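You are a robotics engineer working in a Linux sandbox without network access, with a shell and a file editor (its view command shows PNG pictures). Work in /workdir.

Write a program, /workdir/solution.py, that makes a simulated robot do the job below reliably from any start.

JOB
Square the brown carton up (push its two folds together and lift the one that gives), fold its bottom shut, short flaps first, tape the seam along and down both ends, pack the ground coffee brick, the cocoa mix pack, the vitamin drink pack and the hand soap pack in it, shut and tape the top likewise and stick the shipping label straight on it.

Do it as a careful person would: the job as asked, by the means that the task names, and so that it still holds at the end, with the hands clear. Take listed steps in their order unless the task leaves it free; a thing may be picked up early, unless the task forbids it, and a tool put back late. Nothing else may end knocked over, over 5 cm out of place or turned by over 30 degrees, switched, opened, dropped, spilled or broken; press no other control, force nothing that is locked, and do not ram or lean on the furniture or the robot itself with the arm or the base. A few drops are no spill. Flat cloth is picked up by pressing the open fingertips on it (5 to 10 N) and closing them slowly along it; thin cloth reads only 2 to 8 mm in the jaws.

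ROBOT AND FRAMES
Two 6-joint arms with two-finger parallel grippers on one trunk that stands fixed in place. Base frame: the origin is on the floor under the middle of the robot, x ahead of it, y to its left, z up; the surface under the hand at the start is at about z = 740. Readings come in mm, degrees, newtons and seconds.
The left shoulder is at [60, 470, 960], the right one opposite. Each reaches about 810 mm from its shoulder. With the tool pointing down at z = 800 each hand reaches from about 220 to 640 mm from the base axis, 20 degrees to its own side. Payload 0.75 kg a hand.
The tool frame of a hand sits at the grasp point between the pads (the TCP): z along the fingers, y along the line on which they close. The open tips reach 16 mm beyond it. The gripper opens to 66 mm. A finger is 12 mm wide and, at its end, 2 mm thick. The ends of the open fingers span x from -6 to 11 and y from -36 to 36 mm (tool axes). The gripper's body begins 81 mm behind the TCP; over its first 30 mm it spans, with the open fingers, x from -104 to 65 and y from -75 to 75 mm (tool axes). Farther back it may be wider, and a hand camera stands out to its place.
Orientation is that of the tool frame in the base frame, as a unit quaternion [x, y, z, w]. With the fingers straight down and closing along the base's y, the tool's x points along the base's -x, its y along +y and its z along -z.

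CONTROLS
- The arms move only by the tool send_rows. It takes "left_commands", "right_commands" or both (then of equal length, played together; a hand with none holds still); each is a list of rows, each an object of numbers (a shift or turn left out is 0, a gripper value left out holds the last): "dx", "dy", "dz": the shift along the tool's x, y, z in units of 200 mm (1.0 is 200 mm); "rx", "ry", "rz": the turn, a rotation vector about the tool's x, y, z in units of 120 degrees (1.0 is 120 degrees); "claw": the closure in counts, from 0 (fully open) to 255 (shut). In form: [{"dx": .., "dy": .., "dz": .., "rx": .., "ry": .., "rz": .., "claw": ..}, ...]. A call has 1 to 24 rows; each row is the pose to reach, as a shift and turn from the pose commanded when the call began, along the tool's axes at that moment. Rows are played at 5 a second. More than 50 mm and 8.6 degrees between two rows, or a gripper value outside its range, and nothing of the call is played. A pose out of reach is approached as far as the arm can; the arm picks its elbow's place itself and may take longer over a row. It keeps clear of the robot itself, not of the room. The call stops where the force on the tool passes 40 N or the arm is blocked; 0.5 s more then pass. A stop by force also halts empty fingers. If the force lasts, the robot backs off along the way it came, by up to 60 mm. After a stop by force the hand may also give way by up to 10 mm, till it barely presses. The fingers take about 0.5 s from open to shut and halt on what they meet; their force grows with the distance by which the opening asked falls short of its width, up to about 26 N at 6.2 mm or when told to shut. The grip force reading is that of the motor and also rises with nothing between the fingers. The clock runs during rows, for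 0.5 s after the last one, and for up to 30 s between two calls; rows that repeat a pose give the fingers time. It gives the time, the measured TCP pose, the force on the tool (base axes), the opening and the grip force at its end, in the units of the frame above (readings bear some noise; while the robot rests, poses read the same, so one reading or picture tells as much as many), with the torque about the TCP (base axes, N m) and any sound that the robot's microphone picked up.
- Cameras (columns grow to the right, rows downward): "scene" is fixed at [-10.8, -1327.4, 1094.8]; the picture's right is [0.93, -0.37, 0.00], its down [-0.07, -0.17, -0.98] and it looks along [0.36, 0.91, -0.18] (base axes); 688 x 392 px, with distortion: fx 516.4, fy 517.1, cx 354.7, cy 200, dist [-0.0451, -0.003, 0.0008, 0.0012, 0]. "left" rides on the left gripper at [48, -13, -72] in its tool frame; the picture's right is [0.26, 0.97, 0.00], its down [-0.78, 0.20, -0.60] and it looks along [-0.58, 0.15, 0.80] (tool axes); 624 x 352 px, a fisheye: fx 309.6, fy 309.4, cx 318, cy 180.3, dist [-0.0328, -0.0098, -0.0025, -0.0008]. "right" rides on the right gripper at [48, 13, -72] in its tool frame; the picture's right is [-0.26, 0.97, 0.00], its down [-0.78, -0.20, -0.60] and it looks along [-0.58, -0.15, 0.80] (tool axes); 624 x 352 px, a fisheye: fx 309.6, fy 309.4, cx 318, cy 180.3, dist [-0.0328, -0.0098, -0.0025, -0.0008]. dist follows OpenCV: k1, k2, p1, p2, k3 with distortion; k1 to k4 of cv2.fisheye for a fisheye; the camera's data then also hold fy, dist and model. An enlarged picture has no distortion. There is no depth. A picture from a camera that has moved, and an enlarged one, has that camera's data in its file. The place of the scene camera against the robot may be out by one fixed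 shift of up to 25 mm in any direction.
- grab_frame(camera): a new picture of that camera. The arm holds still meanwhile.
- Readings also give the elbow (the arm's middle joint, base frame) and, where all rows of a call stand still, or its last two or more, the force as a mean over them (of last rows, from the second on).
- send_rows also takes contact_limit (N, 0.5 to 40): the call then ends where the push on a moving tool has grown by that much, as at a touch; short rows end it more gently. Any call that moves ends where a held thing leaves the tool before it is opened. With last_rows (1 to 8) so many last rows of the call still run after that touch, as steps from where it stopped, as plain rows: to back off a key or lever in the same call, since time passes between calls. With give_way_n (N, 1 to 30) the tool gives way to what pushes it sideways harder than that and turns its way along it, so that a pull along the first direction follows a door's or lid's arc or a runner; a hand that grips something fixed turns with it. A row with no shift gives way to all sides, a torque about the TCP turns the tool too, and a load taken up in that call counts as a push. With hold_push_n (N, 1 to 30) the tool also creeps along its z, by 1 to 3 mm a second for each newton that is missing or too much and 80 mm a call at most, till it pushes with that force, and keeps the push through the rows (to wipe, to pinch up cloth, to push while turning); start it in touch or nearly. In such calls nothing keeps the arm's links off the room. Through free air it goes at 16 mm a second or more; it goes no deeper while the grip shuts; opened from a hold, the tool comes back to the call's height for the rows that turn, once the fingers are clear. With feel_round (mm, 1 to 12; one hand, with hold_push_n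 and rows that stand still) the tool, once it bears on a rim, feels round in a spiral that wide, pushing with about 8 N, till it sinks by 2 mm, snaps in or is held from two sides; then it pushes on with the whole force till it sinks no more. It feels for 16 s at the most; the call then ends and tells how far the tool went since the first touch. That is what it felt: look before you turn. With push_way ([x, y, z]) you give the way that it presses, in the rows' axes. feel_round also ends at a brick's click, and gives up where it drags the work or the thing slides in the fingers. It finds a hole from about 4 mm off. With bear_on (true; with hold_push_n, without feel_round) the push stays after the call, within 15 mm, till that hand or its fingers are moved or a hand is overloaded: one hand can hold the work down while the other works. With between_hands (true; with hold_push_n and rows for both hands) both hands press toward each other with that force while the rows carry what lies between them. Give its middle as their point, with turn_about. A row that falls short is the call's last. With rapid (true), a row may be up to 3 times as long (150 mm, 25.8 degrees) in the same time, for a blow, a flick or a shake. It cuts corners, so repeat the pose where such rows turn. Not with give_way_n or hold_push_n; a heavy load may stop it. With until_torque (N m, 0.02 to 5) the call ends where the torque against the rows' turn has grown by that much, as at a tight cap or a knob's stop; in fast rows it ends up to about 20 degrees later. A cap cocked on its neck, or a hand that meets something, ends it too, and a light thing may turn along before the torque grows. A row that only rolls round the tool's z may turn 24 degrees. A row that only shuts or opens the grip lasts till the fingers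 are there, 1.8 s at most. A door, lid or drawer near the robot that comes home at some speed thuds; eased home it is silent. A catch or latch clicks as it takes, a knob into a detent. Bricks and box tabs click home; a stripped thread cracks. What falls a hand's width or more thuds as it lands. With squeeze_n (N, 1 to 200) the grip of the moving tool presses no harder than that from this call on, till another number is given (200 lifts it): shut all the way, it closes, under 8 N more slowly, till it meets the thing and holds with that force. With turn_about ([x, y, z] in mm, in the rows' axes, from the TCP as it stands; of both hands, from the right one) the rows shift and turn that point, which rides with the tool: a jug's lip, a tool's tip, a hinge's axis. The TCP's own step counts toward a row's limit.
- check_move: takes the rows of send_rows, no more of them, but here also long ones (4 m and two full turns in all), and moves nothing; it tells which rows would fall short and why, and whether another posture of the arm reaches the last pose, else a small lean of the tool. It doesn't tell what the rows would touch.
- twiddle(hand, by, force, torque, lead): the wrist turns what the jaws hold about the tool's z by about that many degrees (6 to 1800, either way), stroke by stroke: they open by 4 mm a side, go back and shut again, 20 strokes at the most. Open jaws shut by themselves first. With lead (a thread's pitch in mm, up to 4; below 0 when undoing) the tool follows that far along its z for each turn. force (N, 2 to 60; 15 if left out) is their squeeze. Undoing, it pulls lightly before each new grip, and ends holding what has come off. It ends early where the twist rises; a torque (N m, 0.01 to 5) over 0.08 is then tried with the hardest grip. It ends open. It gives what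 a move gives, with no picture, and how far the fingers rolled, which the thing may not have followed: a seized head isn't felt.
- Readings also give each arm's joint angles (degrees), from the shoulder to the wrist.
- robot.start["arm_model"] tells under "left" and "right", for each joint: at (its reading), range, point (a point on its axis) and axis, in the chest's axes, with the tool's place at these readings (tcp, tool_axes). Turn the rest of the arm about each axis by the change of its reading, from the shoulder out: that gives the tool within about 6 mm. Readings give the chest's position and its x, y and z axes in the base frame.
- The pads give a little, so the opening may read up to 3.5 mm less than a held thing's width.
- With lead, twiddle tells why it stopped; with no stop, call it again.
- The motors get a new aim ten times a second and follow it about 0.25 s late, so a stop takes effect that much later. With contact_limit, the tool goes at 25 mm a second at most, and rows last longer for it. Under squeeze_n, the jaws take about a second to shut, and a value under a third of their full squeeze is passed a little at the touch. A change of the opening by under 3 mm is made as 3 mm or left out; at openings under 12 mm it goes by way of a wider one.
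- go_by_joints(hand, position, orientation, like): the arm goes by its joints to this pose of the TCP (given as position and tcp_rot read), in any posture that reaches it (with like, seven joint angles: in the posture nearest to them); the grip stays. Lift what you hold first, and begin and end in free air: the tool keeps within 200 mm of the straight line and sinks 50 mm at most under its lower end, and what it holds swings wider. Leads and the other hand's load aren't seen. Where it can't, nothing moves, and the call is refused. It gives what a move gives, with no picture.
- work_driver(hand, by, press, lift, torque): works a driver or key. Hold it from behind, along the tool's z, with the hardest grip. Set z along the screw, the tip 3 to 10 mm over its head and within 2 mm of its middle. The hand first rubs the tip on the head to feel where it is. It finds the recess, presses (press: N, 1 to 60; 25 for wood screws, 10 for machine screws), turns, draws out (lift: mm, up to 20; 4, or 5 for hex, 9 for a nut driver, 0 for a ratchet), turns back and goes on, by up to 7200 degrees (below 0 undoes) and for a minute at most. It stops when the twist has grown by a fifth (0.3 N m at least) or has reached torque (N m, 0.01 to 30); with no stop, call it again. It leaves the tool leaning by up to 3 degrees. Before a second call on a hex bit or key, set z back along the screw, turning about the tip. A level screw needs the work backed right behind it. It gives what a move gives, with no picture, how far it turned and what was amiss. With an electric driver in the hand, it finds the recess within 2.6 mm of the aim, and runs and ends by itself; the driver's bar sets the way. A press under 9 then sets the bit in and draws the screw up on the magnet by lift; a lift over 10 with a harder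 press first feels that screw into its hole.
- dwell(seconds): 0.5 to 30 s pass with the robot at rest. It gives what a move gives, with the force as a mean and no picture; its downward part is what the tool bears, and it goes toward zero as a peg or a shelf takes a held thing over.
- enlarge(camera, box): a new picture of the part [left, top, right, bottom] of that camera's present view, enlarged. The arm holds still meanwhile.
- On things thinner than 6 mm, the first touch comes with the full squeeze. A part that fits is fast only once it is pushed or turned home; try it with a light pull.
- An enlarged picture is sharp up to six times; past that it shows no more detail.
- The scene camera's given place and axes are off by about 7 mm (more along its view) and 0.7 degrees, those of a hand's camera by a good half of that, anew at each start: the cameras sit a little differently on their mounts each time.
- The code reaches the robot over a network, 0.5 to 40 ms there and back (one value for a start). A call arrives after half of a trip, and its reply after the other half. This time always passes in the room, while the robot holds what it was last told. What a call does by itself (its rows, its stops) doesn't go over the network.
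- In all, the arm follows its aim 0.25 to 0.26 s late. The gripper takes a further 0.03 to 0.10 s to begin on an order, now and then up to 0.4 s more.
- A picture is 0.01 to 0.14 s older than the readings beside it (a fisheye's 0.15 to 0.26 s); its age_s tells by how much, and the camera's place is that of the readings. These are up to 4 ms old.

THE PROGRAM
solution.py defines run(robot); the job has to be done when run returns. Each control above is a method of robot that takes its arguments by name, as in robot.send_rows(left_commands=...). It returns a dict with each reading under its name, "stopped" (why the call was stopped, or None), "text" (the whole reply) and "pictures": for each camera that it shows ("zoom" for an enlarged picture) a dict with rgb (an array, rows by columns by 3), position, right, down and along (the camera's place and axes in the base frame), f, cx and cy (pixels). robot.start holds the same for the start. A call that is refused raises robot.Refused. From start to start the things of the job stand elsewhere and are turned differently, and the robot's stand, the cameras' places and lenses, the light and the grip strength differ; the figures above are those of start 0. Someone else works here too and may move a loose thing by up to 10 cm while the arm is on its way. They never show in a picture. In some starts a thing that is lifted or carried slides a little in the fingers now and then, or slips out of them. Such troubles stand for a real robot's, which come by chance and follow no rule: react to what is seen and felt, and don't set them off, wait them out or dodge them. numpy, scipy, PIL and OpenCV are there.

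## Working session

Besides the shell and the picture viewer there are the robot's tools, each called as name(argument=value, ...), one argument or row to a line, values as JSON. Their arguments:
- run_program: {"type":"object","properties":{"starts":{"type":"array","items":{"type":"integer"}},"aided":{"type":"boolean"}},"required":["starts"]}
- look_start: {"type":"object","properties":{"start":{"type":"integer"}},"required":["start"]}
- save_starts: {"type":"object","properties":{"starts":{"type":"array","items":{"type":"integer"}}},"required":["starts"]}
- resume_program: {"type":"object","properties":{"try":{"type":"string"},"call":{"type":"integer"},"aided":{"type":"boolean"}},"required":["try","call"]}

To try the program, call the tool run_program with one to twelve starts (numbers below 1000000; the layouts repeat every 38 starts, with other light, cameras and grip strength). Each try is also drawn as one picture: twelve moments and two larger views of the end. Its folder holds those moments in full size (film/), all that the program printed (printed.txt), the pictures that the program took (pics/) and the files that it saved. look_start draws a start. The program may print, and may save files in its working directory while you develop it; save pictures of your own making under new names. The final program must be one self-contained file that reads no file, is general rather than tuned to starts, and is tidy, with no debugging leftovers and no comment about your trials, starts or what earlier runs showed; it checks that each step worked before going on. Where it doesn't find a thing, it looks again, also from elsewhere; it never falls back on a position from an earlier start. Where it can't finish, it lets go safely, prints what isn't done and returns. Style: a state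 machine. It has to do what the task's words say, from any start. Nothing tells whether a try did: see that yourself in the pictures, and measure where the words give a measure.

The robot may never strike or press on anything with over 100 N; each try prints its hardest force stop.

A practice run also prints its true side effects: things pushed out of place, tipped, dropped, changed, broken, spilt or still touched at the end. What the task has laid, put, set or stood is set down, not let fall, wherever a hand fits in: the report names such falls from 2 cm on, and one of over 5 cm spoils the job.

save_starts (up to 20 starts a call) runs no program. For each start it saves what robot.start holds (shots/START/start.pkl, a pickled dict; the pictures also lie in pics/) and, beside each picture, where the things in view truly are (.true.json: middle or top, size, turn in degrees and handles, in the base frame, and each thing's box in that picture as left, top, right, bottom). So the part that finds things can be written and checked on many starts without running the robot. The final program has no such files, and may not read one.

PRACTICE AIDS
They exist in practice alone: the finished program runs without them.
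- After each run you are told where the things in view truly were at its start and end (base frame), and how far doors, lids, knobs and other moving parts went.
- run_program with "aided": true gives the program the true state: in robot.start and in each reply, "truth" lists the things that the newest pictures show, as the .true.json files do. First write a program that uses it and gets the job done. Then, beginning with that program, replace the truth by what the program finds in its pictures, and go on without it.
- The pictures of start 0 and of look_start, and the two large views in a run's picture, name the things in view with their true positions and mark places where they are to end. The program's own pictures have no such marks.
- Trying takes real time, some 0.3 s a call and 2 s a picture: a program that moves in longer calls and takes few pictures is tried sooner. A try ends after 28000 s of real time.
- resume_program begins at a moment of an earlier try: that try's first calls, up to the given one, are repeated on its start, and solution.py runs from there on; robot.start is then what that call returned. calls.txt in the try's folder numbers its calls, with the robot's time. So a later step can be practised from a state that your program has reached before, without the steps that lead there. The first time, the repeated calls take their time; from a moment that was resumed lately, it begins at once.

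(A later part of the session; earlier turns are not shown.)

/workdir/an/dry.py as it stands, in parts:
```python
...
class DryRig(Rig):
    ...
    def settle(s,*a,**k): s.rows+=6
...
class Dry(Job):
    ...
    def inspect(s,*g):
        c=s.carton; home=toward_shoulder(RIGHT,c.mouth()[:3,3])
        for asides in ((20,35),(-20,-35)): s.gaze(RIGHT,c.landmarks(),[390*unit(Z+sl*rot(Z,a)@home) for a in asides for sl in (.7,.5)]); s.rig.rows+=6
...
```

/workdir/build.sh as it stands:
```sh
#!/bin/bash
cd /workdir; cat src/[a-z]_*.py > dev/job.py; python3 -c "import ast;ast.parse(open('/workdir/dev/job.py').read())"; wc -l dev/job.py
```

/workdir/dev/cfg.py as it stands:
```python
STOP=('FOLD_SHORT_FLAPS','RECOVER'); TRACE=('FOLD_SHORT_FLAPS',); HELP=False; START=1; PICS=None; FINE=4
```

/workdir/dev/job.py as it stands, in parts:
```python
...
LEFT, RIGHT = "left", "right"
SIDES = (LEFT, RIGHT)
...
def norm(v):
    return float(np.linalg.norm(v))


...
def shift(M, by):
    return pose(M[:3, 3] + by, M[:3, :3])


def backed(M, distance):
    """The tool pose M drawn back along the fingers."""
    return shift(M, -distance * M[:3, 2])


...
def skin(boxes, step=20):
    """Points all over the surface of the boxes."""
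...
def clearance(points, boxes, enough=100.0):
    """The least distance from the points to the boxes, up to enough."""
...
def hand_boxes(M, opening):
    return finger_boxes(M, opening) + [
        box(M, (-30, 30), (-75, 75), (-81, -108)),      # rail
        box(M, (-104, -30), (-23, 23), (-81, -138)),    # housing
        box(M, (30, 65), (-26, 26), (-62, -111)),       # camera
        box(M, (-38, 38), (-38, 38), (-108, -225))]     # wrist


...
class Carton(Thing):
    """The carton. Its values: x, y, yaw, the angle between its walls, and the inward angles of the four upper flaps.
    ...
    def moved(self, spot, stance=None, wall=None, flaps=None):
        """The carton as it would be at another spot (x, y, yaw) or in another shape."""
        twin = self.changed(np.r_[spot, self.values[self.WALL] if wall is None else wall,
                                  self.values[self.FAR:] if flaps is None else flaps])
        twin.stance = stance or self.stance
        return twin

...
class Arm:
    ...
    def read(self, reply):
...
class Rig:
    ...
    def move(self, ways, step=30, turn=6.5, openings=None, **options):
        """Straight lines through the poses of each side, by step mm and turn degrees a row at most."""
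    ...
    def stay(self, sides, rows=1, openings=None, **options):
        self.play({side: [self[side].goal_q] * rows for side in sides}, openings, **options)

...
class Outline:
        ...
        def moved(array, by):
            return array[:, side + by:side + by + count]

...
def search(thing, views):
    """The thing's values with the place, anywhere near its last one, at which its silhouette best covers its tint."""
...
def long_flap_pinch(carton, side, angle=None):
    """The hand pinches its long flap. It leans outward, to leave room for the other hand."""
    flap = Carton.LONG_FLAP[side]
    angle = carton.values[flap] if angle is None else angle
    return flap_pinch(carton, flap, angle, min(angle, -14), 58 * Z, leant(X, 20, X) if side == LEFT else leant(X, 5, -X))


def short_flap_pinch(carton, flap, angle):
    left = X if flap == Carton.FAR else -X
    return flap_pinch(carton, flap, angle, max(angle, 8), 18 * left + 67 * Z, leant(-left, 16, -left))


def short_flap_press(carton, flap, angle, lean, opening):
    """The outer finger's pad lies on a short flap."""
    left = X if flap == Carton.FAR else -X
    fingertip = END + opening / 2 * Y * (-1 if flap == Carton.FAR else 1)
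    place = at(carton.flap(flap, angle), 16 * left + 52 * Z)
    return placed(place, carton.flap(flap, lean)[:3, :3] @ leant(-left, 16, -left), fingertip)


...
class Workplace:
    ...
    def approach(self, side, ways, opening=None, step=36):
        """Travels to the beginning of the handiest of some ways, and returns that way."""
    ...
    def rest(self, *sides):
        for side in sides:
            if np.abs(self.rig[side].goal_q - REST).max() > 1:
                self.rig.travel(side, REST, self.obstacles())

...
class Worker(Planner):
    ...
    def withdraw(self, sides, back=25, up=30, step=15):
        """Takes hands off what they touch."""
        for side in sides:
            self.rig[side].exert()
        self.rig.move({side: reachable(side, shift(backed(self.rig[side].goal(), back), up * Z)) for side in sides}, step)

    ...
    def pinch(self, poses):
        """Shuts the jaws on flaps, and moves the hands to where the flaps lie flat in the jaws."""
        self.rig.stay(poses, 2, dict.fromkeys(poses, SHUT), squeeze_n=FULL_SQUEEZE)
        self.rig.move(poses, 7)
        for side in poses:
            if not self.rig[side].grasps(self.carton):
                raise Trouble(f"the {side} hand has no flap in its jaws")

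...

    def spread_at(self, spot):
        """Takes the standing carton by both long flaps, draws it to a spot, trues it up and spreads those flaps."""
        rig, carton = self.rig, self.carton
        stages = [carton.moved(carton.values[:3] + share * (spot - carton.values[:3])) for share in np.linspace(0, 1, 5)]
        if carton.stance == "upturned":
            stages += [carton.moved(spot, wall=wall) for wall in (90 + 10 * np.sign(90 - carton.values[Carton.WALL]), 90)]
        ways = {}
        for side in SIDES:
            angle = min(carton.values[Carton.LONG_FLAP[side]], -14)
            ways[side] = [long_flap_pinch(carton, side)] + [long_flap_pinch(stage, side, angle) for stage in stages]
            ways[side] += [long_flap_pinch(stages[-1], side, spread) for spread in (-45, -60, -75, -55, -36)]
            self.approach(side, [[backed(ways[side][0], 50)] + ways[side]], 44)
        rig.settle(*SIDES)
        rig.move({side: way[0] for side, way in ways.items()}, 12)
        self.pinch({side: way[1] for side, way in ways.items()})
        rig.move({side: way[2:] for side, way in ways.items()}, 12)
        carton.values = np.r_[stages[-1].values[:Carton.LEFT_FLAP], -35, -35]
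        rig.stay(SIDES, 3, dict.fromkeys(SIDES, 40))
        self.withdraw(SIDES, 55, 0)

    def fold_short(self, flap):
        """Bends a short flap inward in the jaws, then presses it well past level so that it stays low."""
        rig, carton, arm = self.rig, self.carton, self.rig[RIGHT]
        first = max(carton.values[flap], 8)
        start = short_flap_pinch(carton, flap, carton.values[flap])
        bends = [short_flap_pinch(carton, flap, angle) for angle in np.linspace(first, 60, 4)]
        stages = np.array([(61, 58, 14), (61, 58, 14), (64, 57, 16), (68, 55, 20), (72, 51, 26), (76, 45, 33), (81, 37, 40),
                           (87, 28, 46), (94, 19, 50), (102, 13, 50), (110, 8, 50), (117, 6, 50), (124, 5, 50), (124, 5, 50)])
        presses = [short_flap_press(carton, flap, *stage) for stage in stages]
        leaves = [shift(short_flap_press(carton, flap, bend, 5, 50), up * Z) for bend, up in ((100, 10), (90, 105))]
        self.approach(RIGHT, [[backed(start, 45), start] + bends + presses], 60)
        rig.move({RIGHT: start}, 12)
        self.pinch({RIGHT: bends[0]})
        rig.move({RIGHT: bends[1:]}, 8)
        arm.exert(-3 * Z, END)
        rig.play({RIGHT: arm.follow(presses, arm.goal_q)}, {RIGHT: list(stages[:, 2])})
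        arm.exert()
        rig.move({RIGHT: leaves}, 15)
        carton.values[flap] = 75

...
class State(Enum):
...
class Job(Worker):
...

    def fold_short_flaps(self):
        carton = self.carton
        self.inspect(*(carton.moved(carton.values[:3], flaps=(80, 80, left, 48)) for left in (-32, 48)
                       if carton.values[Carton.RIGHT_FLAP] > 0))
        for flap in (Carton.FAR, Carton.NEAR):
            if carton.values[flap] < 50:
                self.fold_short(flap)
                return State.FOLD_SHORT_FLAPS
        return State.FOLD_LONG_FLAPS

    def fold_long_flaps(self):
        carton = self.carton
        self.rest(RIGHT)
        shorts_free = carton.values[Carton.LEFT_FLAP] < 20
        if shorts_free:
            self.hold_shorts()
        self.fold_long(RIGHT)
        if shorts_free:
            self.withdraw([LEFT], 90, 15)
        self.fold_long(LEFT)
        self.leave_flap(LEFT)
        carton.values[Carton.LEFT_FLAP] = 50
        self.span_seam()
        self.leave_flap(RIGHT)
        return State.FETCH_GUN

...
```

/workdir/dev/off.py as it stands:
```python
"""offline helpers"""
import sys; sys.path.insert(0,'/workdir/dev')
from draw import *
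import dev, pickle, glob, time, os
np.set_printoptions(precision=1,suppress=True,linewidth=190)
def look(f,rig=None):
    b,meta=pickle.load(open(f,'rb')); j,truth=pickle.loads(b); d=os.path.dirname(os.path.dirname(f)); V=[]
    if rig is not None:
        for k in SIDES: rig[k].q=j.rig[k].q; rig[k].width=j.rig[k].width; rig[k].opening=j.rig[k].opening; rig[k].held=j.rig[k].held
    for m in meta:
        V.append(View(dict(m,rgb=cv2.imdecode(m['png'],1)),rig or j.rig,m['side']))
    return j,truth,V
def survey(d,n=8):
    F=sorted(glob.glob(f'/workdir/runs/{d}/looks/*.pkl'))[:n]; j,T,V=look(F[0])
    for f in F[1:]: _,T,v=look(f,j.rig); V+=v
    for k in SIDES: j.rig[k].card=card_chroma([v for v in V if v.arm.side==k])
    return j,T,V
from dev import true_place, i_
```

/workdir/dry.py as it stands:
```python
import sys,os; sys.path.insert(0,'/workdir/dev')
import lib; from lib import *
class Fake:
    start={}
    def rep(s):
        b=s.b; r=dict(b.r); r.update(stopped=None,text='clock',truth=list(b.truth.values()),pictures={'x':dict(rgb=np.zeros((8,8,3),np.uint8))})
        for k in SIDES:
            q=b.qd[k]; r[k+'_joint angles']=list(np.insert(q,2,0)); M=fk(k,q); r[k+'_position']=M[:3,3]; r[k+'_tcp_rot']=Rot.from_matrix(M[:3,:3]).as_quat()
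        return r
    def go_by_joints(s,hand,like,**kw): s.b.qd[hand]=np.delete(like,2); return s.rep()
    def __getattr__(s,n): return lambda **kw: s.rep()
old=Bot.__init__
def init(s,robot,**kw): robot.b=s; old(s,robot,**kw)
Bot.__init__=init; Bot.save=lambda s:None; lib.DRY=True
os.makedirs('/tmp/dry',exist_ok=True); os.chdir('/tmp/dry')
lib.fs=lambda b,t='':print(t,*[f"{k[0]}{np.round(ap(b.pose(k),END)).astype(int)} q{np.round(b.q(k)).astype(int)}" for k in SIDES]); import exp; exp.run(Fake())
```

```bash
cd /workdir; cat src/g_plan.py
```

```text
# ---------------------------------------------------------------------------------------------
# Where on the table each piece of work is done
# ---------------------------------------------------------------------------------------------

def squaring_ways(carton):
    return [(LEFT, fixed_fold_stop(carton, wall)) for wall in (2, 90)] + \
           [(RIGHT, rising_fold_push(carton, wall)) for wall in (2, 60, 100, 135)]


def closing_ways(carton):
    ways = [(side, long_flap_pinch(carton, side, angle)) for side in SIDES for angle in (0, -75)]
    ways += [(RIGHT, backed(short_flap_pinch(carton, flap, 0), 45)) for flap in (Carton.FAR, Carton.NEAR)]
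    ways += [(side, long_flap_push(carton, side, 90)) for side in SIDES]
    ways += [(LEFT, short_flaps_hold(carton)[0]), (LEFT, seam_span(carton, 3)), (LEFT, side_hold(carton, 3))]
    return ways + [(RIGHT, gun_at(carton, *place) @ GUN_GRIP) for place in ((165, 5, 85), TAPE_WAY[-1])]


def footprint(carton, margin=0):
    """A box round a lying carton's outline or a standing carton's walls."""
    x = (-110, 260) if carton.lies() else span(228)
    y = span(254 if carton.lies() else 158)
    return box(carton.frame(), (x[0] - margin, x[1] + margin), (y[0] - margin, y[1] + margin), (0, 60))


class Planner(Workplace):
    """Chooses the spots for the work, and where the packs wait meanwhile."""

    def __init__(self, robot):
        super().__init__(robot)
        self.squaring_spot = self.closing_spot = self.packing_spot = None

    def fixtures(self):
        return FURNITURE[1:] + self.leaflet + self.feeder.boxes() + self.gun.boxes()

    def awkwardness(self, ways, shapes, room=30):
        """By how many mm the hands have to stretch, and they or the carton's shapes come too near to what stands fast."""
        fixtures, hand = self.fixtures(), skin(hand_boxes(np.eye(4), SHUT), 45)
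        stretch = sum(np.interp(reach(side, M), (545, 572, 700), (0, 27, 900)) for side, M in ways)
        cramp = sum(np.interp(clearance(at(M, hand), fixtures, 20), (-30, 8, 20), (500, 24, 0)) for _, M in ways)
        return stretch + cramp + 3 * sum(max(0, room - clearance(skin([shape], 30), fixtures, room)) for shape in shapes)

    def overhang(self, carton, margin):
        return max(0, self.near_edge + margin - skin([footprint(carton)], 500)[:, 0].min())

    def choose_spots(self):
        def best(preferred, xs, ys, yaws, cost):
            return min((vec(*spot) for spot in itertools.product(xs, ys, yaws)),
                       key=lambda spot: cost(spot) + 0.15 * norm((spot - preferred) * (1, 1, 3)))

        def for_squaring(spot):
            carton = self.carton.moved(spot, "flat")
            leaning = box(carton.frame(), (-190, -110), span(254), (45, 110))
            return self.awkwardness(squaring_ways(carton), [footprint(carton), leaning]) + self.overhang(carton, -50)

        def for_closing(spot):
            tall, low = (self.carton.moved(spot, stance, 90, [0] * 4) for stance in ("upturned", "upright"))
            roller = box(low.frame(), (110, 160), span(60), (30, 100))
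            clamps = [(side, half_turn_way(tall, side)[i]) for side in SIDES for i in (2, -3)]
            return self.awkwardness(closing_ways(tall) + closing_ways(low) + clamps, [footprint(low), roller]) / 2 + \
                3 * self.overhang(low, -28) + 2 * max(0, PLATFORM[0] + 75 - at(low.frame(), -114 * X)[0])

        def for_packing(spot):
            carton = self.carton.moved(spot, "upright", 90, [0] * 4)
            ways = [(LEFT, M) for pack in self.packs for M in packing_way(carton, pack, pack_grip(pack, 0, 18, 0))[::3]]
            ways += [(side, long_flap_pinch(carton, side, -75)) for side in SIDES]
            return self.awkwardness(ways, [footprint(carton)]) / 2 + 3 * self.overhang(carton, -25) + \
                max(0, spot[1] + 380 - self.left_edge)

        self.packing_spot = best((335, 0, -20), range(305, 410, 15), range(-30, 90, 15), (-40, -25, -10), for_packing)
        self.squaring_spot = best((370, -125, -90), range(305, 410, 15), range(-170, -90, 15), (-100, -90, -80), for_squaring)
        self.closing_spot = best((375, -65, -18), range(330, 410, 15), range(-140, -40, 15), (-32, -25, -18, -11), for_closing)

    def landing(self):
        """The tube as it is to stand after its quarter turn: near the closing spot, with room for its slanting walls."""
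        def cost(carton):
            ways = [(side, long_flap_pinch(carton, side)) for side in SIDES]
            return self.awkwardness(ways, carton.boxes()[2::3], 40) + 3 * self.overhang(carton, -30) + \
                0.2 * norm(carton.values[:3] - self.closing_spot)

        steps = itertools.product((-30, -15, 0, 15), (-30, -15, 0), (0, 10, 20))
        return min((self.carton.moved(self.closing_spot + step, "upturned", 75, [0] * 4) for step in steps), key=cost)

    def turning_spot(self):
        """Where the carton is rolled over: near where it stands, with room round it."""
        def cost(carton):
            clamps = [(side, half_turn_way(carton, side)[i]) for side in SIDES for i in (2, -3)]
            return self.awkwardness(clamps, [footprint(carton)], 35) + 3 * self.overhang(carton, -15) + \
                0.2 * norm(carton.values[:3] - self.carton.values[:3])

        steps = itertools.product((-45, -30, -15, 0, 15), (-30, -15, 0, 15, 30), [0])
        return min((self.carton.moved(self.carton.values[:3] + step) for step in steps), key=cost).values[:3]

    def slide_plan(self):
        """The flat carton's stages: where it lies, shifted to where there is room, turned there, at the squaring spot."""
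        carton, goal, fixtures = self.carton, self.carton.moved(self.squaring_spot), self.fixtures()[1:]
        here, yaw, outline = carton.middle(), carton.values[2], skin([box(np.eye(4), (-110, 260), span(254), (5, 5))], 25)
        outline = outline[(np.abs(outline[:, :2] - (75, 0)) > (180, 120)).any(1)]

        def room(*stages):
            points = np.concatenate([at(M, outline) for M in dense([stage.frame() for stage in stages], 40, 8)])
            return clearance(points, fixtures, 24)

        turn = wrap(goal.values[2] - yaw)
        if abs(turn) < 4 or abs(turn) < 10 and room(carton.centred(goal.middle(), yaw)) > min(room(goal), 24) - 8:
            turn, goal = 0, carton.centred(goal.middle(), yaw)

        def plan(middle):
            return [carton, carton.centred(middle, yaw), carton.centred(middle, yaw + turn), goal]

        def cost(middle):
            stages = plan(middle)
            turning = [carton.centred(middle, yaw + share * turn) for share in np.linspace(0, 1, 2 + int(abs(turn) / 25))]
            presses = [(side, top_press(side, at(stage.frame(), point), 32)) for stage in turning[::len(turning) - 1]
                       for side, point in turning_points(stages[1], stages[2]).items()]
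            lacks = (min(room(carton), 24) - room(*stages[:2]), 24 - room(*turning), min(room(goal), 24) - room(*stages[2:]))
            return 4 * np.maximum(lacks, 0).sum() + (self.awkwardness(presses, []) / 2 + 12 * (norm(middle - here) > 1) if turn else 0) + \
                0.05 * norm(middle - goal.middle()) + max(0, self.near_edge + 80 - middle[0])

        return plan(min([here, goal.middle()] + [vec(x, y, TABLE) for x in range(290, 450, 20) for y in range(-330, -140, 20)], key=cost))

    def work_zones(self):
        """Boxes in which no pack may lie."""
        stages = [stage.frame() for stage in self.slide_plan()]
        zones = [footprint(self.carton.moved((*M[:2, 3], yaw_of(M))), 22) for M in dense(stages, 50, 15)[1:]]
        M = flat_pose(*self.squaring_spot)
        zones += [box(M, (-185, -110), span(290), (0, 60)), box(M, (-300, -110), span(110), (0, 60))]
        zones += [box(flat_pose(*self.closing_spot), span(110), (0, 255), (0, 60))]
        return zones + [footprint(self.carton.moved(spot, "upright"), 75) for spot in (self.closing_spot, self.packing_spot)]

    def gaps(self, pack, spots, *groups):
        """For each group of boxes, how far from them the pack would lie at each spot; last, how far within the table."""
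        outline = skin(pack.boxes(vec(0, 0, 0)), 35)
        outline = outline[outline[:, 2] == outline[:, 2].max()]
        turned = {yaw: outline @ rot(Z, yaw).T for yaw in set(spots[:, 2])}
        points = np.array([turned[yaw] + (x, y, 0) for x, y, yaw in spots])
        edges = np.minimum(points[..., 0].min(1) - self.near_edge, self.left_edge - points[..., 1].max(1))
        return [np.min([distances(points, *b).min(1) for b in boxes], 0) for boxes in groups] + [edges]

    def neighbours(self, pack):
        return [b for thing in self.packs + [self.carton] if thing is not pack for b in thing.boxes()]

    def spot_costs(self, pack, spots):
        """How bad the spots are for a pack that the left hand is to take later."""
        neighbours, fixtures, edges = self.gaps(pack, spots, self.neighbours(pack), self.fixtures())
        stretch = np.linalg.norm(spots[:, :2] - SHOULDER[LEFT][:2], axis=1)
        lacks = np.array([22 - edges, 26 - neighbours, 60 - fixtures, stretch - 520, 260 - stretch])
        return np.where((edges > 2) & (neighbours > 10), (4, 3, 2, 1, 1) @ np.maximum(lacks, 0), math.inf)

    def parking_places(self, pack):
        """Places (x, y, yaw) outside of the work zones, the best first."""
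        spots = np.array(list(itertools.product(np.arange(self.near_edge + 35, 690, 15.0),
                                                np.arange(60, self.left_edge - 30, 15.0), range(0, 180, 30))))
        room = self.gaps(pack, spots, self.work_zones())[0]
        costs = self.spot_costs(pack, spots) - 0.3 * np.minimum(room, 110) + 20 * np.maximum(-room, 0)
        return [spots[i] for i in np.argsort(costs)[:25] if costs[i] < math.inf]

    def pose_cost(self, side, M, opening, *ignored):
        """How awkward it is for a hand to come down to this pose; infinite where it cannot."""
        found = self.rig[side].posture_for([backed(M, 50), M]) if reach(side, M) < 585 else None
        if not found:
            return math.inf
        hand, obstacles = skin(hand_boxes(np.eye(4), opening), 12), self.obstacles(*ignored)[1:]
        room = min(clearance(at(backed(M, back), hand), obstacles, 25) + back / 10 for back in (0, 25, 50))
        return found[0] + 4 * (25 - room) if room > 2 else math.inf

    def grip_cost(self, pack, spot, grip):
        return self.pose_cost(LEFT, pack.frame(spot) @ grip, pack.opening, pack)

    def next_to_park(self, waiting):
        """The pack, grip and place for the handiest move out of the work zones; None if there is none."""
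        takes = [(self.grip_cost(pack, pack.values, grip) + abs(lean) + abs(offset), pack, grip)
                 for pack in waiting for flip in (0, 180) for lean in (0, 18, -18, 30, -35) for offset in (0, 14, -14)
                 for grip in [pack_grip(pack, flip, lean, offset)]]
        places = {}
        for cost, pack, grip in sorted(takes, key=lambda take: take[0])[:12]:
            if cost < math.inf:
                if pack not in places:
                    places[pack] = self.parking_places(pack)
                puts = [(self.grip_cost(pack, spot, grip) + 4 * rank, spot)
                        for rank, place in enumerate(places[pack]) for spot in (place, place + (0, 0, 180))]
                cost, spot = min(puts, key=lambda put: put[0], default=(math.inf, None))
                if cost < math.inf:
                    return pack, grip, spot
        return None

    def packing_grip(self, pack):
        """The handiest grip on a pack of those with which the hand fits into the carton; None if there is none."""
        cost, grip = min(((self.grip_cost(pack, pack.values, grip) + 10 * rank, grip)
                          for rank, (lean, offset) in enumerate(((15, -4), (22, 4), (6, -16), (-3, -26)))
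                          for grip in (pack_grip(pack, flip, lean, offset) for flip in (0, 180))), key=lambda take: take[0])
        return grip if cost < math.inf else None

    def gun_grip(self, place):
        """The grip on the gun at a place. Where the wrist would come near its limit, the jaws are set askew."""
        def cost(twist):
            M = place @ askew(twist)
            found = self.rig[RIGHT].posture_for([backed(M, 50), M, reachable(RIGHT, shift(M, Gun.hover * Z))])
            return found[0] + 7 * abs(twist) if found else math.inf

        def askew(twist):
            return about(GUN_GRIP, GUN_GRIP[:3, 3], Z, twist)

        return askew(min((0, 8, -8, 16, -16), key=cost))

    def nudge_plan(self, pack):
        """The hand and way that slide a pack, by its top, to where the left hand can take it better."""
        steps = np.array([length * rot(Z, angle)[:, 0] for angle in range(0, 360, 20) for length in (45, 80, 115, 150)])
        costs = self.spot_costs(pack, pack.values + steps) + 0.2 * np.linalg.norm(steps, axis=1)
        for share in (0.25, 0.5, 0.75):
            costs[self.gaps(pack, pack.values + share * steps, self.neighbours(pack) + self.fixtures())[0] < 6] = math.inf
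        for i in np.argsort(costs)[:12]:
            point, options = at(pack.frame(), pack.size[2] * Z) - 8 * unit(steps[i]), []
            for side, lean, azimuth in itertools.product(SIDES, (15, 35), (0, -50, 50, -100, 100)):
                M = top_press(side, point, lean, azimuth)
                way = [M, shift(M, steps[i])]
                options.append((sum(self.pose_cost(side, M, SHUT, pack) for M in way), side, way))
            cost, side, way = min(options, key=lambda option: option[0])
            if cost + costs[i] < math.inf:
                return side, way
        raise Trouble(f"no hand can get at the {pack.name}")

    def labelling_spot(self):
        """The nearest spot for the shut carton at which it is out of the left hand's way to the label."""
        here = self.carton.values[:3]
        hand = np.concatenate([at(M, skin(hand_boxes(np.eye(4), 40), 25)) for M in peeling_way(self.feeder)[:3]])

        def cost(step):
            carton = self.carton.moved(here + step)
            walls = box(carton.frame(), span(228), span(158), (0, 106))
            ways = [(LEFT, M) for M in sticking_way(carton.label_place())[::4]]
            return self.awkwardness(ways, [walls], 20) + 3 * self.overhang(carton, -25) + \
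                6 * (22 - clearance(hand, [walls], 22)) + 0.1 * norm(step) + 25 * step.any()

        return here + min((vec(x, y, 0) for x in range(-45, 46, 15) for y in range(-195, 46, 15)), key=cost)
```

```bash
cd /workdir; cat > an/ed1.py <<'EOF'
import sys; sys.path.insert(0,'an'); from sub import *
cut('h','    def spread_at(self, spot):','    def fold_short(self, flap):','''    def take_long_flaps(self, ways):
        """Each hand pinches its long flap, and takes it along a way."""
        rig, starts = self.rig, {side: long_flap_pinch(self.carton, side) for side in ways}
        for side, start in starts.items():
            self.approach(side, [[backed(start, 50), start] + ways[side]], 44)
        rig.settle(*ways)
        rig.move(starts, 12)
        self.pinch({side: way[0] for side, way in ways.items()})
        rig.move({side: way[1:] for side, way in ways.items()}, 12)

    def release_long_flaps(self, *sides):
        """Brings spread flaps to where they will stay, and lets go of them."""
        carton = self.carton
        self.rig.move({side: [long_flap_pinch(carton, side, angle) for angle in (-55, -36)] for side in sides}, 12)
        carton.values[[Carton.LONG_FLAP[side] for side in sides]] = -35
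        self.rig.stay(sides, 3, dict.fromkeys(sides, 40))
        self.withdraw(sides, 55, 0)

    def spread_at(self, spot):
        """Takes the standing carton by both long flaps, draws it to a spot, trues it up and spreads those flaps."""
        carton, ways = self.carton, {}
        stages = [carton.moved(carton.values[:3] + share * (spot - carton.values[:3])) for share in np.linspace(0, 1, 5)]
        if carton.stance == "upturned":
            stages += [carton.moved(spot, wall=wall) for wall in (90 + 10 * np.sign(90 - carton.values[Carton.WALL]), 90)]
        for side in SIDES:
            angle = min(carton.values[Carton.LONG_FLAP[side]], -14)
            ways[side] = [long_flap_pinch(stage, side, angle) for stage in stages]
            ways[side] += [long_flap_pinch(stages[-1], side, spread) for spread in (-45, -60, -75)]
        self.take_long_flaps(ways)
        carton.values = stages[-1].values
        self.release_long_flaps(*SIDES)

    def steady_carton(self):
        """The left hand holds the carton by its long flap, which it bends out of the other hand's way."""
        carton = self.carton
        angles = np.linspace(min(carton.values[Carton.LEFT_FLAP], -14), -62, 3)
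        self.take_long_flaps({LEFT: [long_flap_pinch(carton, LEFT, angle) for angle in angles]})
        carton.values[Carton.LEFT_FLAP] = angles[-1]

''')
cut('i','    def fold_short_flaps(self):','    def fold_long_flaps(self):','''    def fold_short_flaps(self):
        carton = self.carton
        self.inspect(*(carton.moved(carton.values[:3], flaps=(70, 70, *long_flaps))
                       for long_flaps in ((-32, -32), (-32, 48), (48, 48)) if carton.values[Carton.RIGHT_FLAP] > 0))
        raised = [flap for flap in (Carton.FAR, Carton.NEAR) if carton.values[flap] < 50]
        if not raised:
            return State.FOLD_LONG_FLAPS
        if max(carton.values[Carton.LEFT_FLAP:]) > 0:
            return State.SPREAD_FLAPS
        self.rest(RIGHT)
        self.steady_carton()
        for flap in raised:
            self.fold_short(flap)
        self.release_long_flaps(LEFT)
        self.rest(LEFT)
        return State.FOLD_SHORT_FLAPS

''')
EOF
python3 an/ed1.py; ./build.sh; cat > an/cl1.py <<'EOF'
import sys; sys.path.insert(0,'dev'); from job import *
c=Carton().moved((375,-65,-18),'upturned',90,[0,0,-35,-35])
for ang in (-35,-50,-62,-72):
    L=hand_boxes(long_flap_pinch(c,LEFT,ang),4); o=[]
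    for flap in (4,5):
        st=short_flap_pinch(c,flap,0)
        Ms=[backed(st,45),st]+[short_flap_pinch(c,flap,a) for a in (30,60)]+[short_flap_press(c,flap,*s) for s in ((72,51,26),(94,19,50),(124,5,50))]+[shift(short_flap_press(c,flap,90,5,50),105*Z)]
        o.append([int(clearance(skin(hand_boxes(M,60),15),L,99)) for M in Ms])
    print(ang,o)
EOF
python3 an/cl1.py; cat an/dry.py
```

```text
2729 dev/job.py
-35 [[83, 61, 8, 1, 9, 10, 10, 44], [46, 10, -3, 22, 23, 13, 8, 43]]
-50 [[99, 86, 45, 24, 28, 32, 32, 84], [80, 43, 34, 38, 41, 37, 28, 84]]
-62 [[99, 99, 71, 36, 42, 48, 49, 99], [99, 71, 64, 51, 56, 55, 43, 99]]
-72 [[99, 99, 88, 47, 53, 61, 62, 99], [99, 95, 86, 58, 64, 70, 57, 99]]
"""Whole job offline: ideal arms, perception believes the plan. Reports troubles and tight spots."""
import sys; sys.path.insert(0,'/workdir/dev')
from off import *
import io, contextlib, traceback
from multiprocessing import Pool
HAND=skin(hand_boxes(np.eye(4),SHUT),30)
class DryRig(Rig):
    def play(s,tracks,openings=None,**o):
        j=s.job; s.rows+=max(map(len,tracks.values()))+3
        for k,t in tracks.items():
            a=s[k]
            for q in t[::3]+[t[-1]]:
                M=a.tool(q); key=(j.state.name[:12],k[0]); w=s.worst.setdefault(key,[0,99,99])
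                w[0]=max(w[0],reach(k,M)); w[1]=min(w[1],joint_margin(q)); w[2]=min(w[2],clearance(at(M,HAND),FURNITURE[1:]+j.leaflet+j.feeder.boxes()[:1],30))
            a.goal_q=t[-1]; a.q=t[-1].copy()
            if openings and k in openings: a.opening=listed(openings[k])[-1]; a.width=a.opening
    def settle(s,*a,**k): s.rows+=6
    def call(s,*a,**k): return {}
class Dry(Job):
    def look(s,*sides): s.rig.rows+=6; return [None]
    def measure(s,*a,**k): return 1
    def locate(s,thing,side):
        home=toward_shoulder(side,thing.middle()); s.gaze(side,thing.landmarks(),[(300 if thing is s.carton else 220)*unit(Z+sl*home) for sl in (.15,.5,.9)]); thing.sure=True
    def inspect(s,*g):
        c=s.carton; home=toward_shoulder(RIGHT,c.mouth()[:3,3])
        for asides in ((20,35),(-20,-35)): s.gaze(RIGHT,c.landmarks(),[390*unit(Z+sl*rot(Z,a)@home) for a in asides for sl in (.7,.5)]); s.rig.rows+=6
    def look_inside(s): pass
    def aim_gun(s,place): s.roll((0,0),place,step=10)
    def step(s):
        s.seq.append(s.state.name); return Job.step(s)
import job
job.tape_shows=lambda v,p,a: np.full(len(p),bool(getattr(job,'flip',0)%2)) if not setattr(job,'flip',getattr(job,'flip',1)+1) else 0
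Arm.grasps=lambda s,t: True
_push=Worker.push_open
def one(f):
    j,T=dev.load_ck(f); j.__class__=Dry; j.rig.__class__=DryRig; j.rig.job=j; j.rig.rows=0; j.rig.worst={}; j.seq=[]; j.visits.clear(); j.choose_spots()
    o=io.StringIO(); t=time.time()
    with contextlib.redirect_stdout(o):
        try: j.run()
        except Exception: print(traceback.format_exc()[-500:])
    c=Counter(j.seq); out=f"{f.split('/')[1]} cpu{time.time()-t:.0f} t{j.rig.rows/5:.0f} sq{i_(j.squaring_spot)} cl{i_(j.closing_spot)} pk{i_(j.packing_spot)} room{c['MAKE_ROOM']} slide{c['SLIDE_CARTON']} pack{c['FETCH_PACK']} way{c['CLEAR_WAY']} "
    out+=' '.join(f'{k[0]}.{k[1]}:'+('r%.0f'%w[0])*int(w[0]>575)+('m%.0f'%w[1])*int(w[1]<3)+('c%.0f'%w[2])*int(w[2]<4) for k,w in j.rig.worst.items() if w[0]>575 or w[1]<3 or w[2]<4)
    L=[l for l in o.getvalue().split('\n') if l.strip() and not l.startswith('   lag')]
    return out+'\n'+'\n'.join('    '+l[:170] for l in dict.fromkeys(L) if 'is done' not in l)
if __name__=='__main__':
    F={}
    for f in sorted(glob.glob('runs/09[1-9]*/ck/*MAKE_ROOM*')+glob.glob('runs/1*/ck/*MAKE_ROOM*')+glob.glob('runs/090_start13/ck/*MAKE_ROOM*')):
        F.setdefault(int(f.split('/')[1].split('start')[1]),f)
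    for r in Pool(2).imap(one,[F[int(k)] for k in (sys.argv[1:] or sorted(F))]): print(r.rstrip(),flush=True)
```

```bash
cd /workdir; echo "STOP=('FOLD_LONG_FLAPS','RECOVER'); TRACE=('FOLD_SHORT_FLAPS',); HELP=False; START=1; PICS=None; FINE=0" > dev/cfg.py
```

```text
(no output)
```

resume_program(
  try="096_start1",
  call=229,
  aided=true,
)

```text
start 1: the program ran to its end; ended at 440 s after 24 calls; force stops 0; side effects: wj carton right is still touched; wj carton right bottom is still touched; wj carton front bottom is still touched; picture: runs/107_start1/film.png
truly, at the start (base frame, mm): brown carton middle [376.0, -158.0, 742.0], turned -96.0 degrees; ground coffee brick middle [384.0, 50.0, 760.0], turned -168.0 degrees; brown carton inside top [331.0, -153.0, 818.0], turned -96.0 degrees; cocoa mix pack middle [295.0, 154.0, 758.0], turned 106.0 degrees; vitamin drink pack middle [415.0, 155.0, 755.0], turned 139.0 degrees; hand soap pack middle [520.0, 242.0, 755.0], turned 55.0 degrees; shipping label middle [534.0, 83.0, 815.0], turned -103.0 degrees; brown carton left wall middle [379.0, -123.0, 748.0], turned to 2.0 degrees (shut 90.0, open 0.0); brown carton left top flap middle [464.0, -132.0, 748.0], turned to 0.0 degrees (shut 90.0, open 0.0); brown carton left bottom flap middle [295.0, -114.0, 748.0], turned to 0.0 degrees (shut 90.0, open 0.0); brown carton front top flap middle [464.0, -167.0, 742.0], turned to 0.0 degrees (shut 90.0, open 0.0); brown carton front bottom flap middle [287.0, -148.0, 742.0], turned to 0.0 degrees (shut 90.0, open 0.0); brown carton back wall middle [360.0, -307.0, 751.0], turned to 178.0 degrees (shut 90.0, open 0.0); brown carton back top flap middle [448.0, -316.0, 751.0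], turned to 0.0 degrees (shut 90.0, open 0.0); brown carton back bottom flap middle [272.0, -297.0, 751.0], turned to 0.0 degrees (shut 90.0, open 0.0); label feeder middle [560.0, 78.0, 777.0], turned -103.0 degrees
truly, at the end (base frame, mm): brown carton middle [377.0, -3.0, 863.0], turned 156.0 degrees; ground coffee brick middle [312.0, 389.0, 760.0], turned -180.0 degrees; brown carton inside top [347.0, -69.0, 915.0], turned 156.0 degrees; cocoa mix pack middle [554.0, 389.0, 758.0], turned -179.0 degrees; vitamin drink pack middle [433.0, 389.0, 755.0], turned -179.0 degrees; hand soap pack middle [520.0, 242.0, 755.0], turned 55.0 degrees; shipping label middle [534.0, 83.0, 815.0], turned -103.0 degrees; brown carton front bottom flap middle [392.0, 32.0, 932.0], turned to -53.7 degrees (shut 90.0, open 0.0); brown carton right bottom flap middle [244.0, -21.0, 948.0], turned to 33.0 degrees (shut 90.0, open 0.0); brown carton back bottom flap middle [271.0, -130.0, 961.0], turned to -33.1 degrees (shut 90.0, open 0.0); brown carton right wall middle [225.0, -15.0, 869.0], turned to 72.9 degrees (shut 90.0, open 0.0); brown carton left bottom flap middle [417.0, -87.0, 949.0], turned to 31.2 degrees (shut 90.0, open 0.0); brown carton back wall middle [277.0, -119.0, 877.0], turned to 107.1 degrees (shut 90.0, open 0.0); brown carton left wall middle [429.0, -107.0, 871.0], turned to 72.9 degrees (shut 90.0, open 0.0); brown carton front top flap middle [370.0, -21.0, 777.0], turned to 15.7 degrees (shut 90.0, open 0.0); brown carton right top flap middle [224.0, -24.0, 784.0], turned to 1.5 degrees (shut 90.0, open 0.0)
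truly, parts that move: brown carton left wall turns from 90 (shut) to 0 (open) degrees: 2 at the start, 2 to 135 on the way, 72.9 at the end; brown carton left top flap turns from 90 (shut) to 0 (open) degrees: 0 at the start, -4.1 to 0 on the way, -1.4 at the end; brown carton left bottom flap turns from 90 (shut) to 0 (open) degrees: 0 at the start, 0 to 61.3 on the way, 31.2 at the end; brown carton front top flap turns from 90 (shut) to 0 (open) degrees: 0 at the start, -0.9 to 17.6 on the way, 15.7 at the end; brown carton front bottom flap turns from 90 (shut) to 0 (open) degrees: 0 at the start, -66.5 to 0.1 on the way, -53.7 at the end; brown carton back wall turns from 90 (shut) to 0 (open) degrees: 178 at the start, 45 to 178 on the way, 107.1 at the end; brown carton back top flap turns from 90 (shut) to 0 (open) degrees: 0 at the start, 0 to 0.7 on the way, 0.7 at the end; brown carton back bottom flap turns from 90 (shut) to 0 (open) degrees: 0 at the start, -70.3 to 1 on the way, -33.1 at the end
```

```bash
cd /workdir; cat runs/107*/out.txt | cut -c1-170 | head -60
```

```text
0.6 from /workdir/runs/096_start1/ck/0229_FOLD_SHORT_FLAPS_t401.pkl
229 t=401 FOLD_SHORT_FLAPS
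  230 r[-1,-163,185] lag[1,2,-1] F[-3,-1,-2] w66  T[379,-9,866] yaw 164 tilt 90 bB-33 fB-33 fT2 lW84
  233 r[-87,-101,206] lag[0,0,1] F[1,0,-2] w66  T[379,-9,866] yaw 164 tilt 90 bB-33 fB-33 fT2 lW84
  235 insp 0.70 uptur [350,-80,-16,84,-3,1,-31,-36] err [-1,0,0,0,-3,1,2,-3] 
  236 r[158,-277,136] lag[-1,1,-1] F[-2,-1,-1] w66  T[379,-9,866] yaw 164 tilt 90 bB-33 fB-33 fT2 lW84
  237 l[-5,123,79] lag[-1,0,2] F[1,-1,2] w44  T[379,-9,866] yaw 164 tilt 90 bB-33 fB-33 fT2 lW84
  238 l[-4,123,76] lag[0,0,-1] F[2,0,2] w44  T[379,-9,866] yaw 164 tilt 90 bB-33 fB-33 fT2 lW84
  239 l[13,100,35] lag[0,1,-1] F[-4,3,0] w44  T[379,-9,866] yaw 164 tilt 90 bB-33 fB-33 fT2 lW84
  240 l[13,99,35] lag[0,0,-1] F[-4,3,0] w2  T[379,-9,867] yaw 164 tilt 90 bB-33 fB-32 fT2 lW84
  241 l[13,99,36] lag[0,0,-1] F[-3,3,0] w2  T[379,-9,867] yaw 164 tilt 90 bB-33 fB-32 fT2 lW84
  242 l[13,117,20] lag[0,3,0] F[0,0,4] w2  T[378,-11,866] yaw 164 tilt 83 bB-33 fB-53 lW83
  243 r[113,11,96] lag[0,1,5] F[-1,-1,1] w60  T[378,-11,866] yaw 164 tilt 83 bB-33 fB-54 lW83
  244 r[118,21,49] lag[-2,0,1] F[0,0,2] w60  T[378,-11,866] yaw 164 tilt 83 bB-33 fB-54 lW83
  245 r[115,23,46] lag[-5,1,-2] F[-1,0,3] w3  T[378,-11,866] yaw 164 tilt 83 bB-33 fB-54 lB3 lW86
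  246 r[108,22,46] lag[2,0,-1] F[5,8,2] w2  T[378,-11,866] yaw 164 tilt 83 bB-33 fB-54 lB6 lW83
  247 r[71,25,24] lag[2,-2,2] F[2,2,3] w2  T[376,-11,866] yaw 164 tilt 84 bB-33 fB-56 fT2 lB58 lW79
  248 r[51,29,5] lag[5,6,39] F[-4,-9,26] w51  T[380,-3,864] yaw 164 tilt 89 bB-33 fB-60 fT17 lB61 lT-4 lW66
  249 r[37,23,99] lag[0,0,0] F[1,0,-2] w51  T[377,-9,866] yaw 163 tilt 85 bB-33 fB-57 fT3 lB31 lT-1 lW68
  250 r[-107,9,92] lag[-1,0,2] F[1,4,1] w60  T[377,-10,866] yaw 163 tilt 84 bB-33 fB-56 fT3 lB31 lT-1 lW68
  251 r[-117,23,68] lag[-7,0,21] F[-3,-5,18] w61  T[379,-4,863] yaw 161 tilt 88 bB-33 fB-58 fT18 lB31 lT-1 lW69 rB-6
  252 r[-117,24,75] lag[-7,1,27] F[-3,-7,25] w0  T[380,-3,863] yaw 159 tilt 86 bB-33 fB-56 fT17 lB31 lT-1 lW75 rB10
  253 r[-101,23,67] lag[1,0,20] F[1,-9,15] w0  T[377,-3,863] yaw 156 tilt 84 bB-33 fB-54 fT16 lB31 lT-1 lW73 rB32 rT2
FOLD_SHORT_FLAPS: the right hand has no flap in its jaws
253 t=440 RECOVER
```

```bash
cd /workdir; grep -n "def hand_boxes" -B16 -A14 src/a_geometry.py
```

```text
263-    """How far the wrist is from the shoulder."""
264-    return norm(M[:3, 3] - WRIST_TO_TCP * M[:3, 2] - SHOULDER[side])
265-
266-
267-def nominal_mount(side):
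268-    s = SIGN[side]
269-    return pose((48, -13 * s, -72), aim(vec(-0.58, 0.15 * s, 0.8), vec(0.26 * s, 0.97, 0)))
270-
271-
272-def finger_boxes(M, opening, spare=0.0):
273-    sections = (((16, 0), (-6, 11), 7), ((0, -20), (-12, 15), 15), ((-20, -40), (-17, 20), 28),
274-                ((-40, -81), (-22, 24), 35))
275-    return [box(M, (x[0] - spare, x[1] + spare), (s * (opening / 2 - spare), s * (opening / 2 + thick + spare)),
276-                (z[0] + spare, z[1])) for s in (-1, 1) for z, x, thick in sections]
277-
278-
279:def hand_boxes(M, opening):
280-    return finger_boxes(M, opening) + [
281-        box(M, (-30, 30), (-75, 75), (-81, -108)),      # rail
282-        box(M, (-104, -30), (-23, 23), (-81, -138)),    # housing
283-        box(M, (30, 65), (-26, 26), (-62, -111)),       # camera
284-        box(M, (-38, 38), (-38, 38), (-108, -225))]     # wrist
```

```bash
cd /workdir; cat > an/sf.py <<'EOF'
import re,glob,sys,numpy as np
for f in sorted(sum((glob.glob(f'runs/{r}*/out.txt') for r in sys.argv[1:]),[])):
    L=open(f).read().split('\n'); prev=None; o=[]
    for i,l in enumerate(L):
        if l.endswith('FOLD_SHORT_FLAPS') and ' t=' in l:
            m=next((re.search(r'insp \S+ (\w+) (\[.*?\]) err (\[.*?\])',x) for x in L[i+1:i+3] if 'insp' in x),None)
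            if not m: continue
            v=np.array(eval(m[2]))-eval(m[3])
            if prev is not None:
                a=np.radians(v[2]); d=v[:2]-prev[:2]
                o.append(f"{m[1][2]}:{d@[np.cos(a),np.sin(a)]:.0f},{d@[-np.sin(a),np.cos(a)]:.0f} w{v[3]} f{v[4]},{v[5]}")
            prev=v
        elif ' t=' in l: prev=None
    print(f.split('/')[1],' | '.join(o))
EOF
python3 an/sf.py 091 092 096
```

```text
091_start0 
091_start1 
091_start2 
091_start4 
091_start5 
091_start6 
091_start7 
091_start8 
092_start0 t:-3,-4 w87 f68,0 | t:3,-0 w87 f68,66 | r:-3,-3 w92 f66,0 | r:2,2 w93 f66,64
092_start1 t:-1,-4 w87 f67,0 | t:15,5 w87 f67,68 | r:-2,-2 w93 f66,0 | r:3,1 w92 f66,65
092_start2 
092_start4 t:-1,-4 w88 f67,0 | t:4,1 w87 f67,67 | r:-2,-5 w92 f67,0 | r:2,2 w93 f66,67
092_start5 t:2,-6 w87 f67,0 | t:35,-1 w82 f67,41 | t:0,4 w87 f67,64
092_start6 t:-1,-10 w87 f66,0 | t:18,3 w87 f66,72 | r:-5,-3 w93 f68,0 | r:3,0 w92 f68,66
092_start7 t:-1,-7 w87 f68,0 | t:5,2 w87 f68,67 | r:2,-4 w92 f65,0 | r:3,3 w92 f65,65
092_start8 t:1,-6 w87 f68,0 | t:5,0 w87 f68,65 | r:-1,-3 w93 f65,0 | r:1,1 w92 f65,64
096_start1 t:-1,-0 w87 f68,0 | t:47,-10 w77 f68,18
096_start10 t:-3,-4 w87 f68,0 | t:8,1 w87 f68,71
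096_start11 t:-2,-6 w87 f67,0 | t:7,-1 w87 f66,65
096_start12 t:-1,-7 w87 f66,0 | t:25,-1 w87 f66,67 | r:2,-5 w92 f67,0 | r:4,1 w92 f67,67
096_start2 t:-2,-8 w87 f67,0 | t:9,4 w87 f67,71
096_start3 t:-5,-9 w87 f68,0 | t:6,0 w87 f68,66 | r:-6,-3 w92 f66,0 | r:3,1 w92 f66,66
096_start5 t:-2,-8 w87 f67,0 | t:4,-0 w87 f67,65
096_start9 t:1,-6 w87 f67,0 | t:5,3 w87 f67,67 | r:-1,-1 w93 f66,0 | r:4,3 w92 f66,63
```

```bash
cd /workdir; cat > an/ed1.py <<'EOF'
import sys; sys.path.insert(0,'an'); from sub import *
cut('h','    def take_long_flaps(self, ways):','    def fold_short(self, flap):','''    def spread_at(self, spot):
        """Takes the standing carton by both long flaps, draws it to a spot, trues it up and spreads those flaps."""
        rig, carton = self.rig, self.carton
        stages = [carton.moved(carton.values[:3] + share * (spot - carton.values[:3])) for share in np.linspace(0, 1, 5)]
        if carton.stance == "upturned":
            stages += [carton.moved(spot, wall=wall) for wall in (90 + 10 * np.sign(90 - carton.values[Carton.WALL]), 90)]
        ways = {}
        for side in SIDES:
            angle = min(carton.values[Carton.LONG_FLAP[side]], -14)
            ways[side] = [long_flap_pinch(carton, side)] + [long_flap_pinch(stage, side, angle) for stage in stages]
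            ways[side] += [long_flap_pinch(stages[-1], side, spread) for spread in (-45, -60, -75, -55, -36)]
            self.approach(side, [[backed(ways[side][0], 50)] + ways[side]], 44)
        rig.settle(*SIDES)
        rig.move({side: way[0] for side, way in ways.items()}, 12)
        self.pinch({side: way[1] for side, way in ways.items()})
        rig.move({side: way[2:] for side, way in ways.items()}, 12)
        carton.values = np.r_[stages[-1].values[:Carton.LEFT_FLAP], -35, -35]
        rig.stay(SIDES, 3, dict.fromkeys(SIDES, 40))
        self.withdraw(SIDES, 55, 0)

''')
cut('i','    def fold_short_flaps(self):','    def fold_long_flaps(self):','''    def fold_short_flaps(self):
        carton = self.carton
        self.inspect(*(carton.moved(carton.values[:3], flaps=(70, 70, *long_flaps))
                       for long_flaps in ((-32, -32), (-32, 48), (48, 48)) if carton.values[Carton.RIGHT_FLAP] > 0))
        raised = [flap for flap in (Carton.FAR, Carton.NEAR) if carton.values[flap] < 50]
        displaced = norm(carton.values[:2] - self.closing_spot[:2]) > 30 or abs(carton.values[Carton.WALL] - 90) > 8
        if displaced and min(carton.values[Carton.LEFT_FLAP:]) < 0 or raised and max(carton.values[Carton.LEFT_FLAP:]) > 0:
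            return State.SPREAD_FLAPS
        if not raised:
            return State.FOLD_LONG_FLAPS
        self.fold_short(raised[0])
        return State.FOLD_SHORT_FLAPS

''')
sub('h','''        stages = np.array([(61, 58, 14), (61, 58, 14), (64, 57, 16), (68, 55, 20), (72, 51, 26), (76, 45, 33), (81, 37, 40),
                           (87, 28, 46), (94, 19, 50), (102, 13, 50), (110, 8, 50), (117, 6, 50), (124, 5, 50), (124, 5, 50)])
''','''        stages = np.array([(60, 57, 13), (60, 54, 13), (62, 49, 17), (66, 43, 23), (71, 37, 30), (77, 31, 37), (83, 25, 43),
                           (89, 19, 47), (95, 14, 50), (102, 10, 50), (110, 7, 50), (117, 5, 50), (124, 5, 50), (124, 5, 50)])
''')
EOF
python3 an/ed1.py; ./build.sh; grep -n FOLD_SHORT runs/092_start5/out.txt runs/096_start12/out.txt| head; echo "STOP=('FOLD_SHORT_FLAPS','RECOVER'); TRACE=('FOLD_SHORT_FLAPS',); HELP=False; START=1; PICS=None; FINE=0" > dev/cfg.py
```

```text
2706 dev/job.py
runs/092_start5/out.txt:43:224 t=397 FOLD_SHORT_FLAPS
runs/092_start5/out.txt:45:237 t=419 FOLD_SHORT_FLAPS
runs/092_start5/out.txt:47:250 t=442 FOLD_SHORT_FLAPS
runs/092_start5/out.txt:49:264 t=468 FOLD_SHORT_FLAPS
runs/096_start12/out.txt:50:220 t=360 FOLD_SHORT_FLAPS
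runs/096_start12/out.txt:52:233 t=382 FOLD_SHORT_FLAPS
runs/096_start12/out.txt:54:246 t=404 FOLD_SHORT_FLAPS
runs/096_start12/out.txt:125:589 t=1021 FOLD_SHORT_FLAPS
runs/096_start12/out.txt:127:602 t=1042 FOLD_SHORT_FLAPS
runs/096_start12/out.txt:129:615 t=1061 FOLD_SHORT_FLAPS
```

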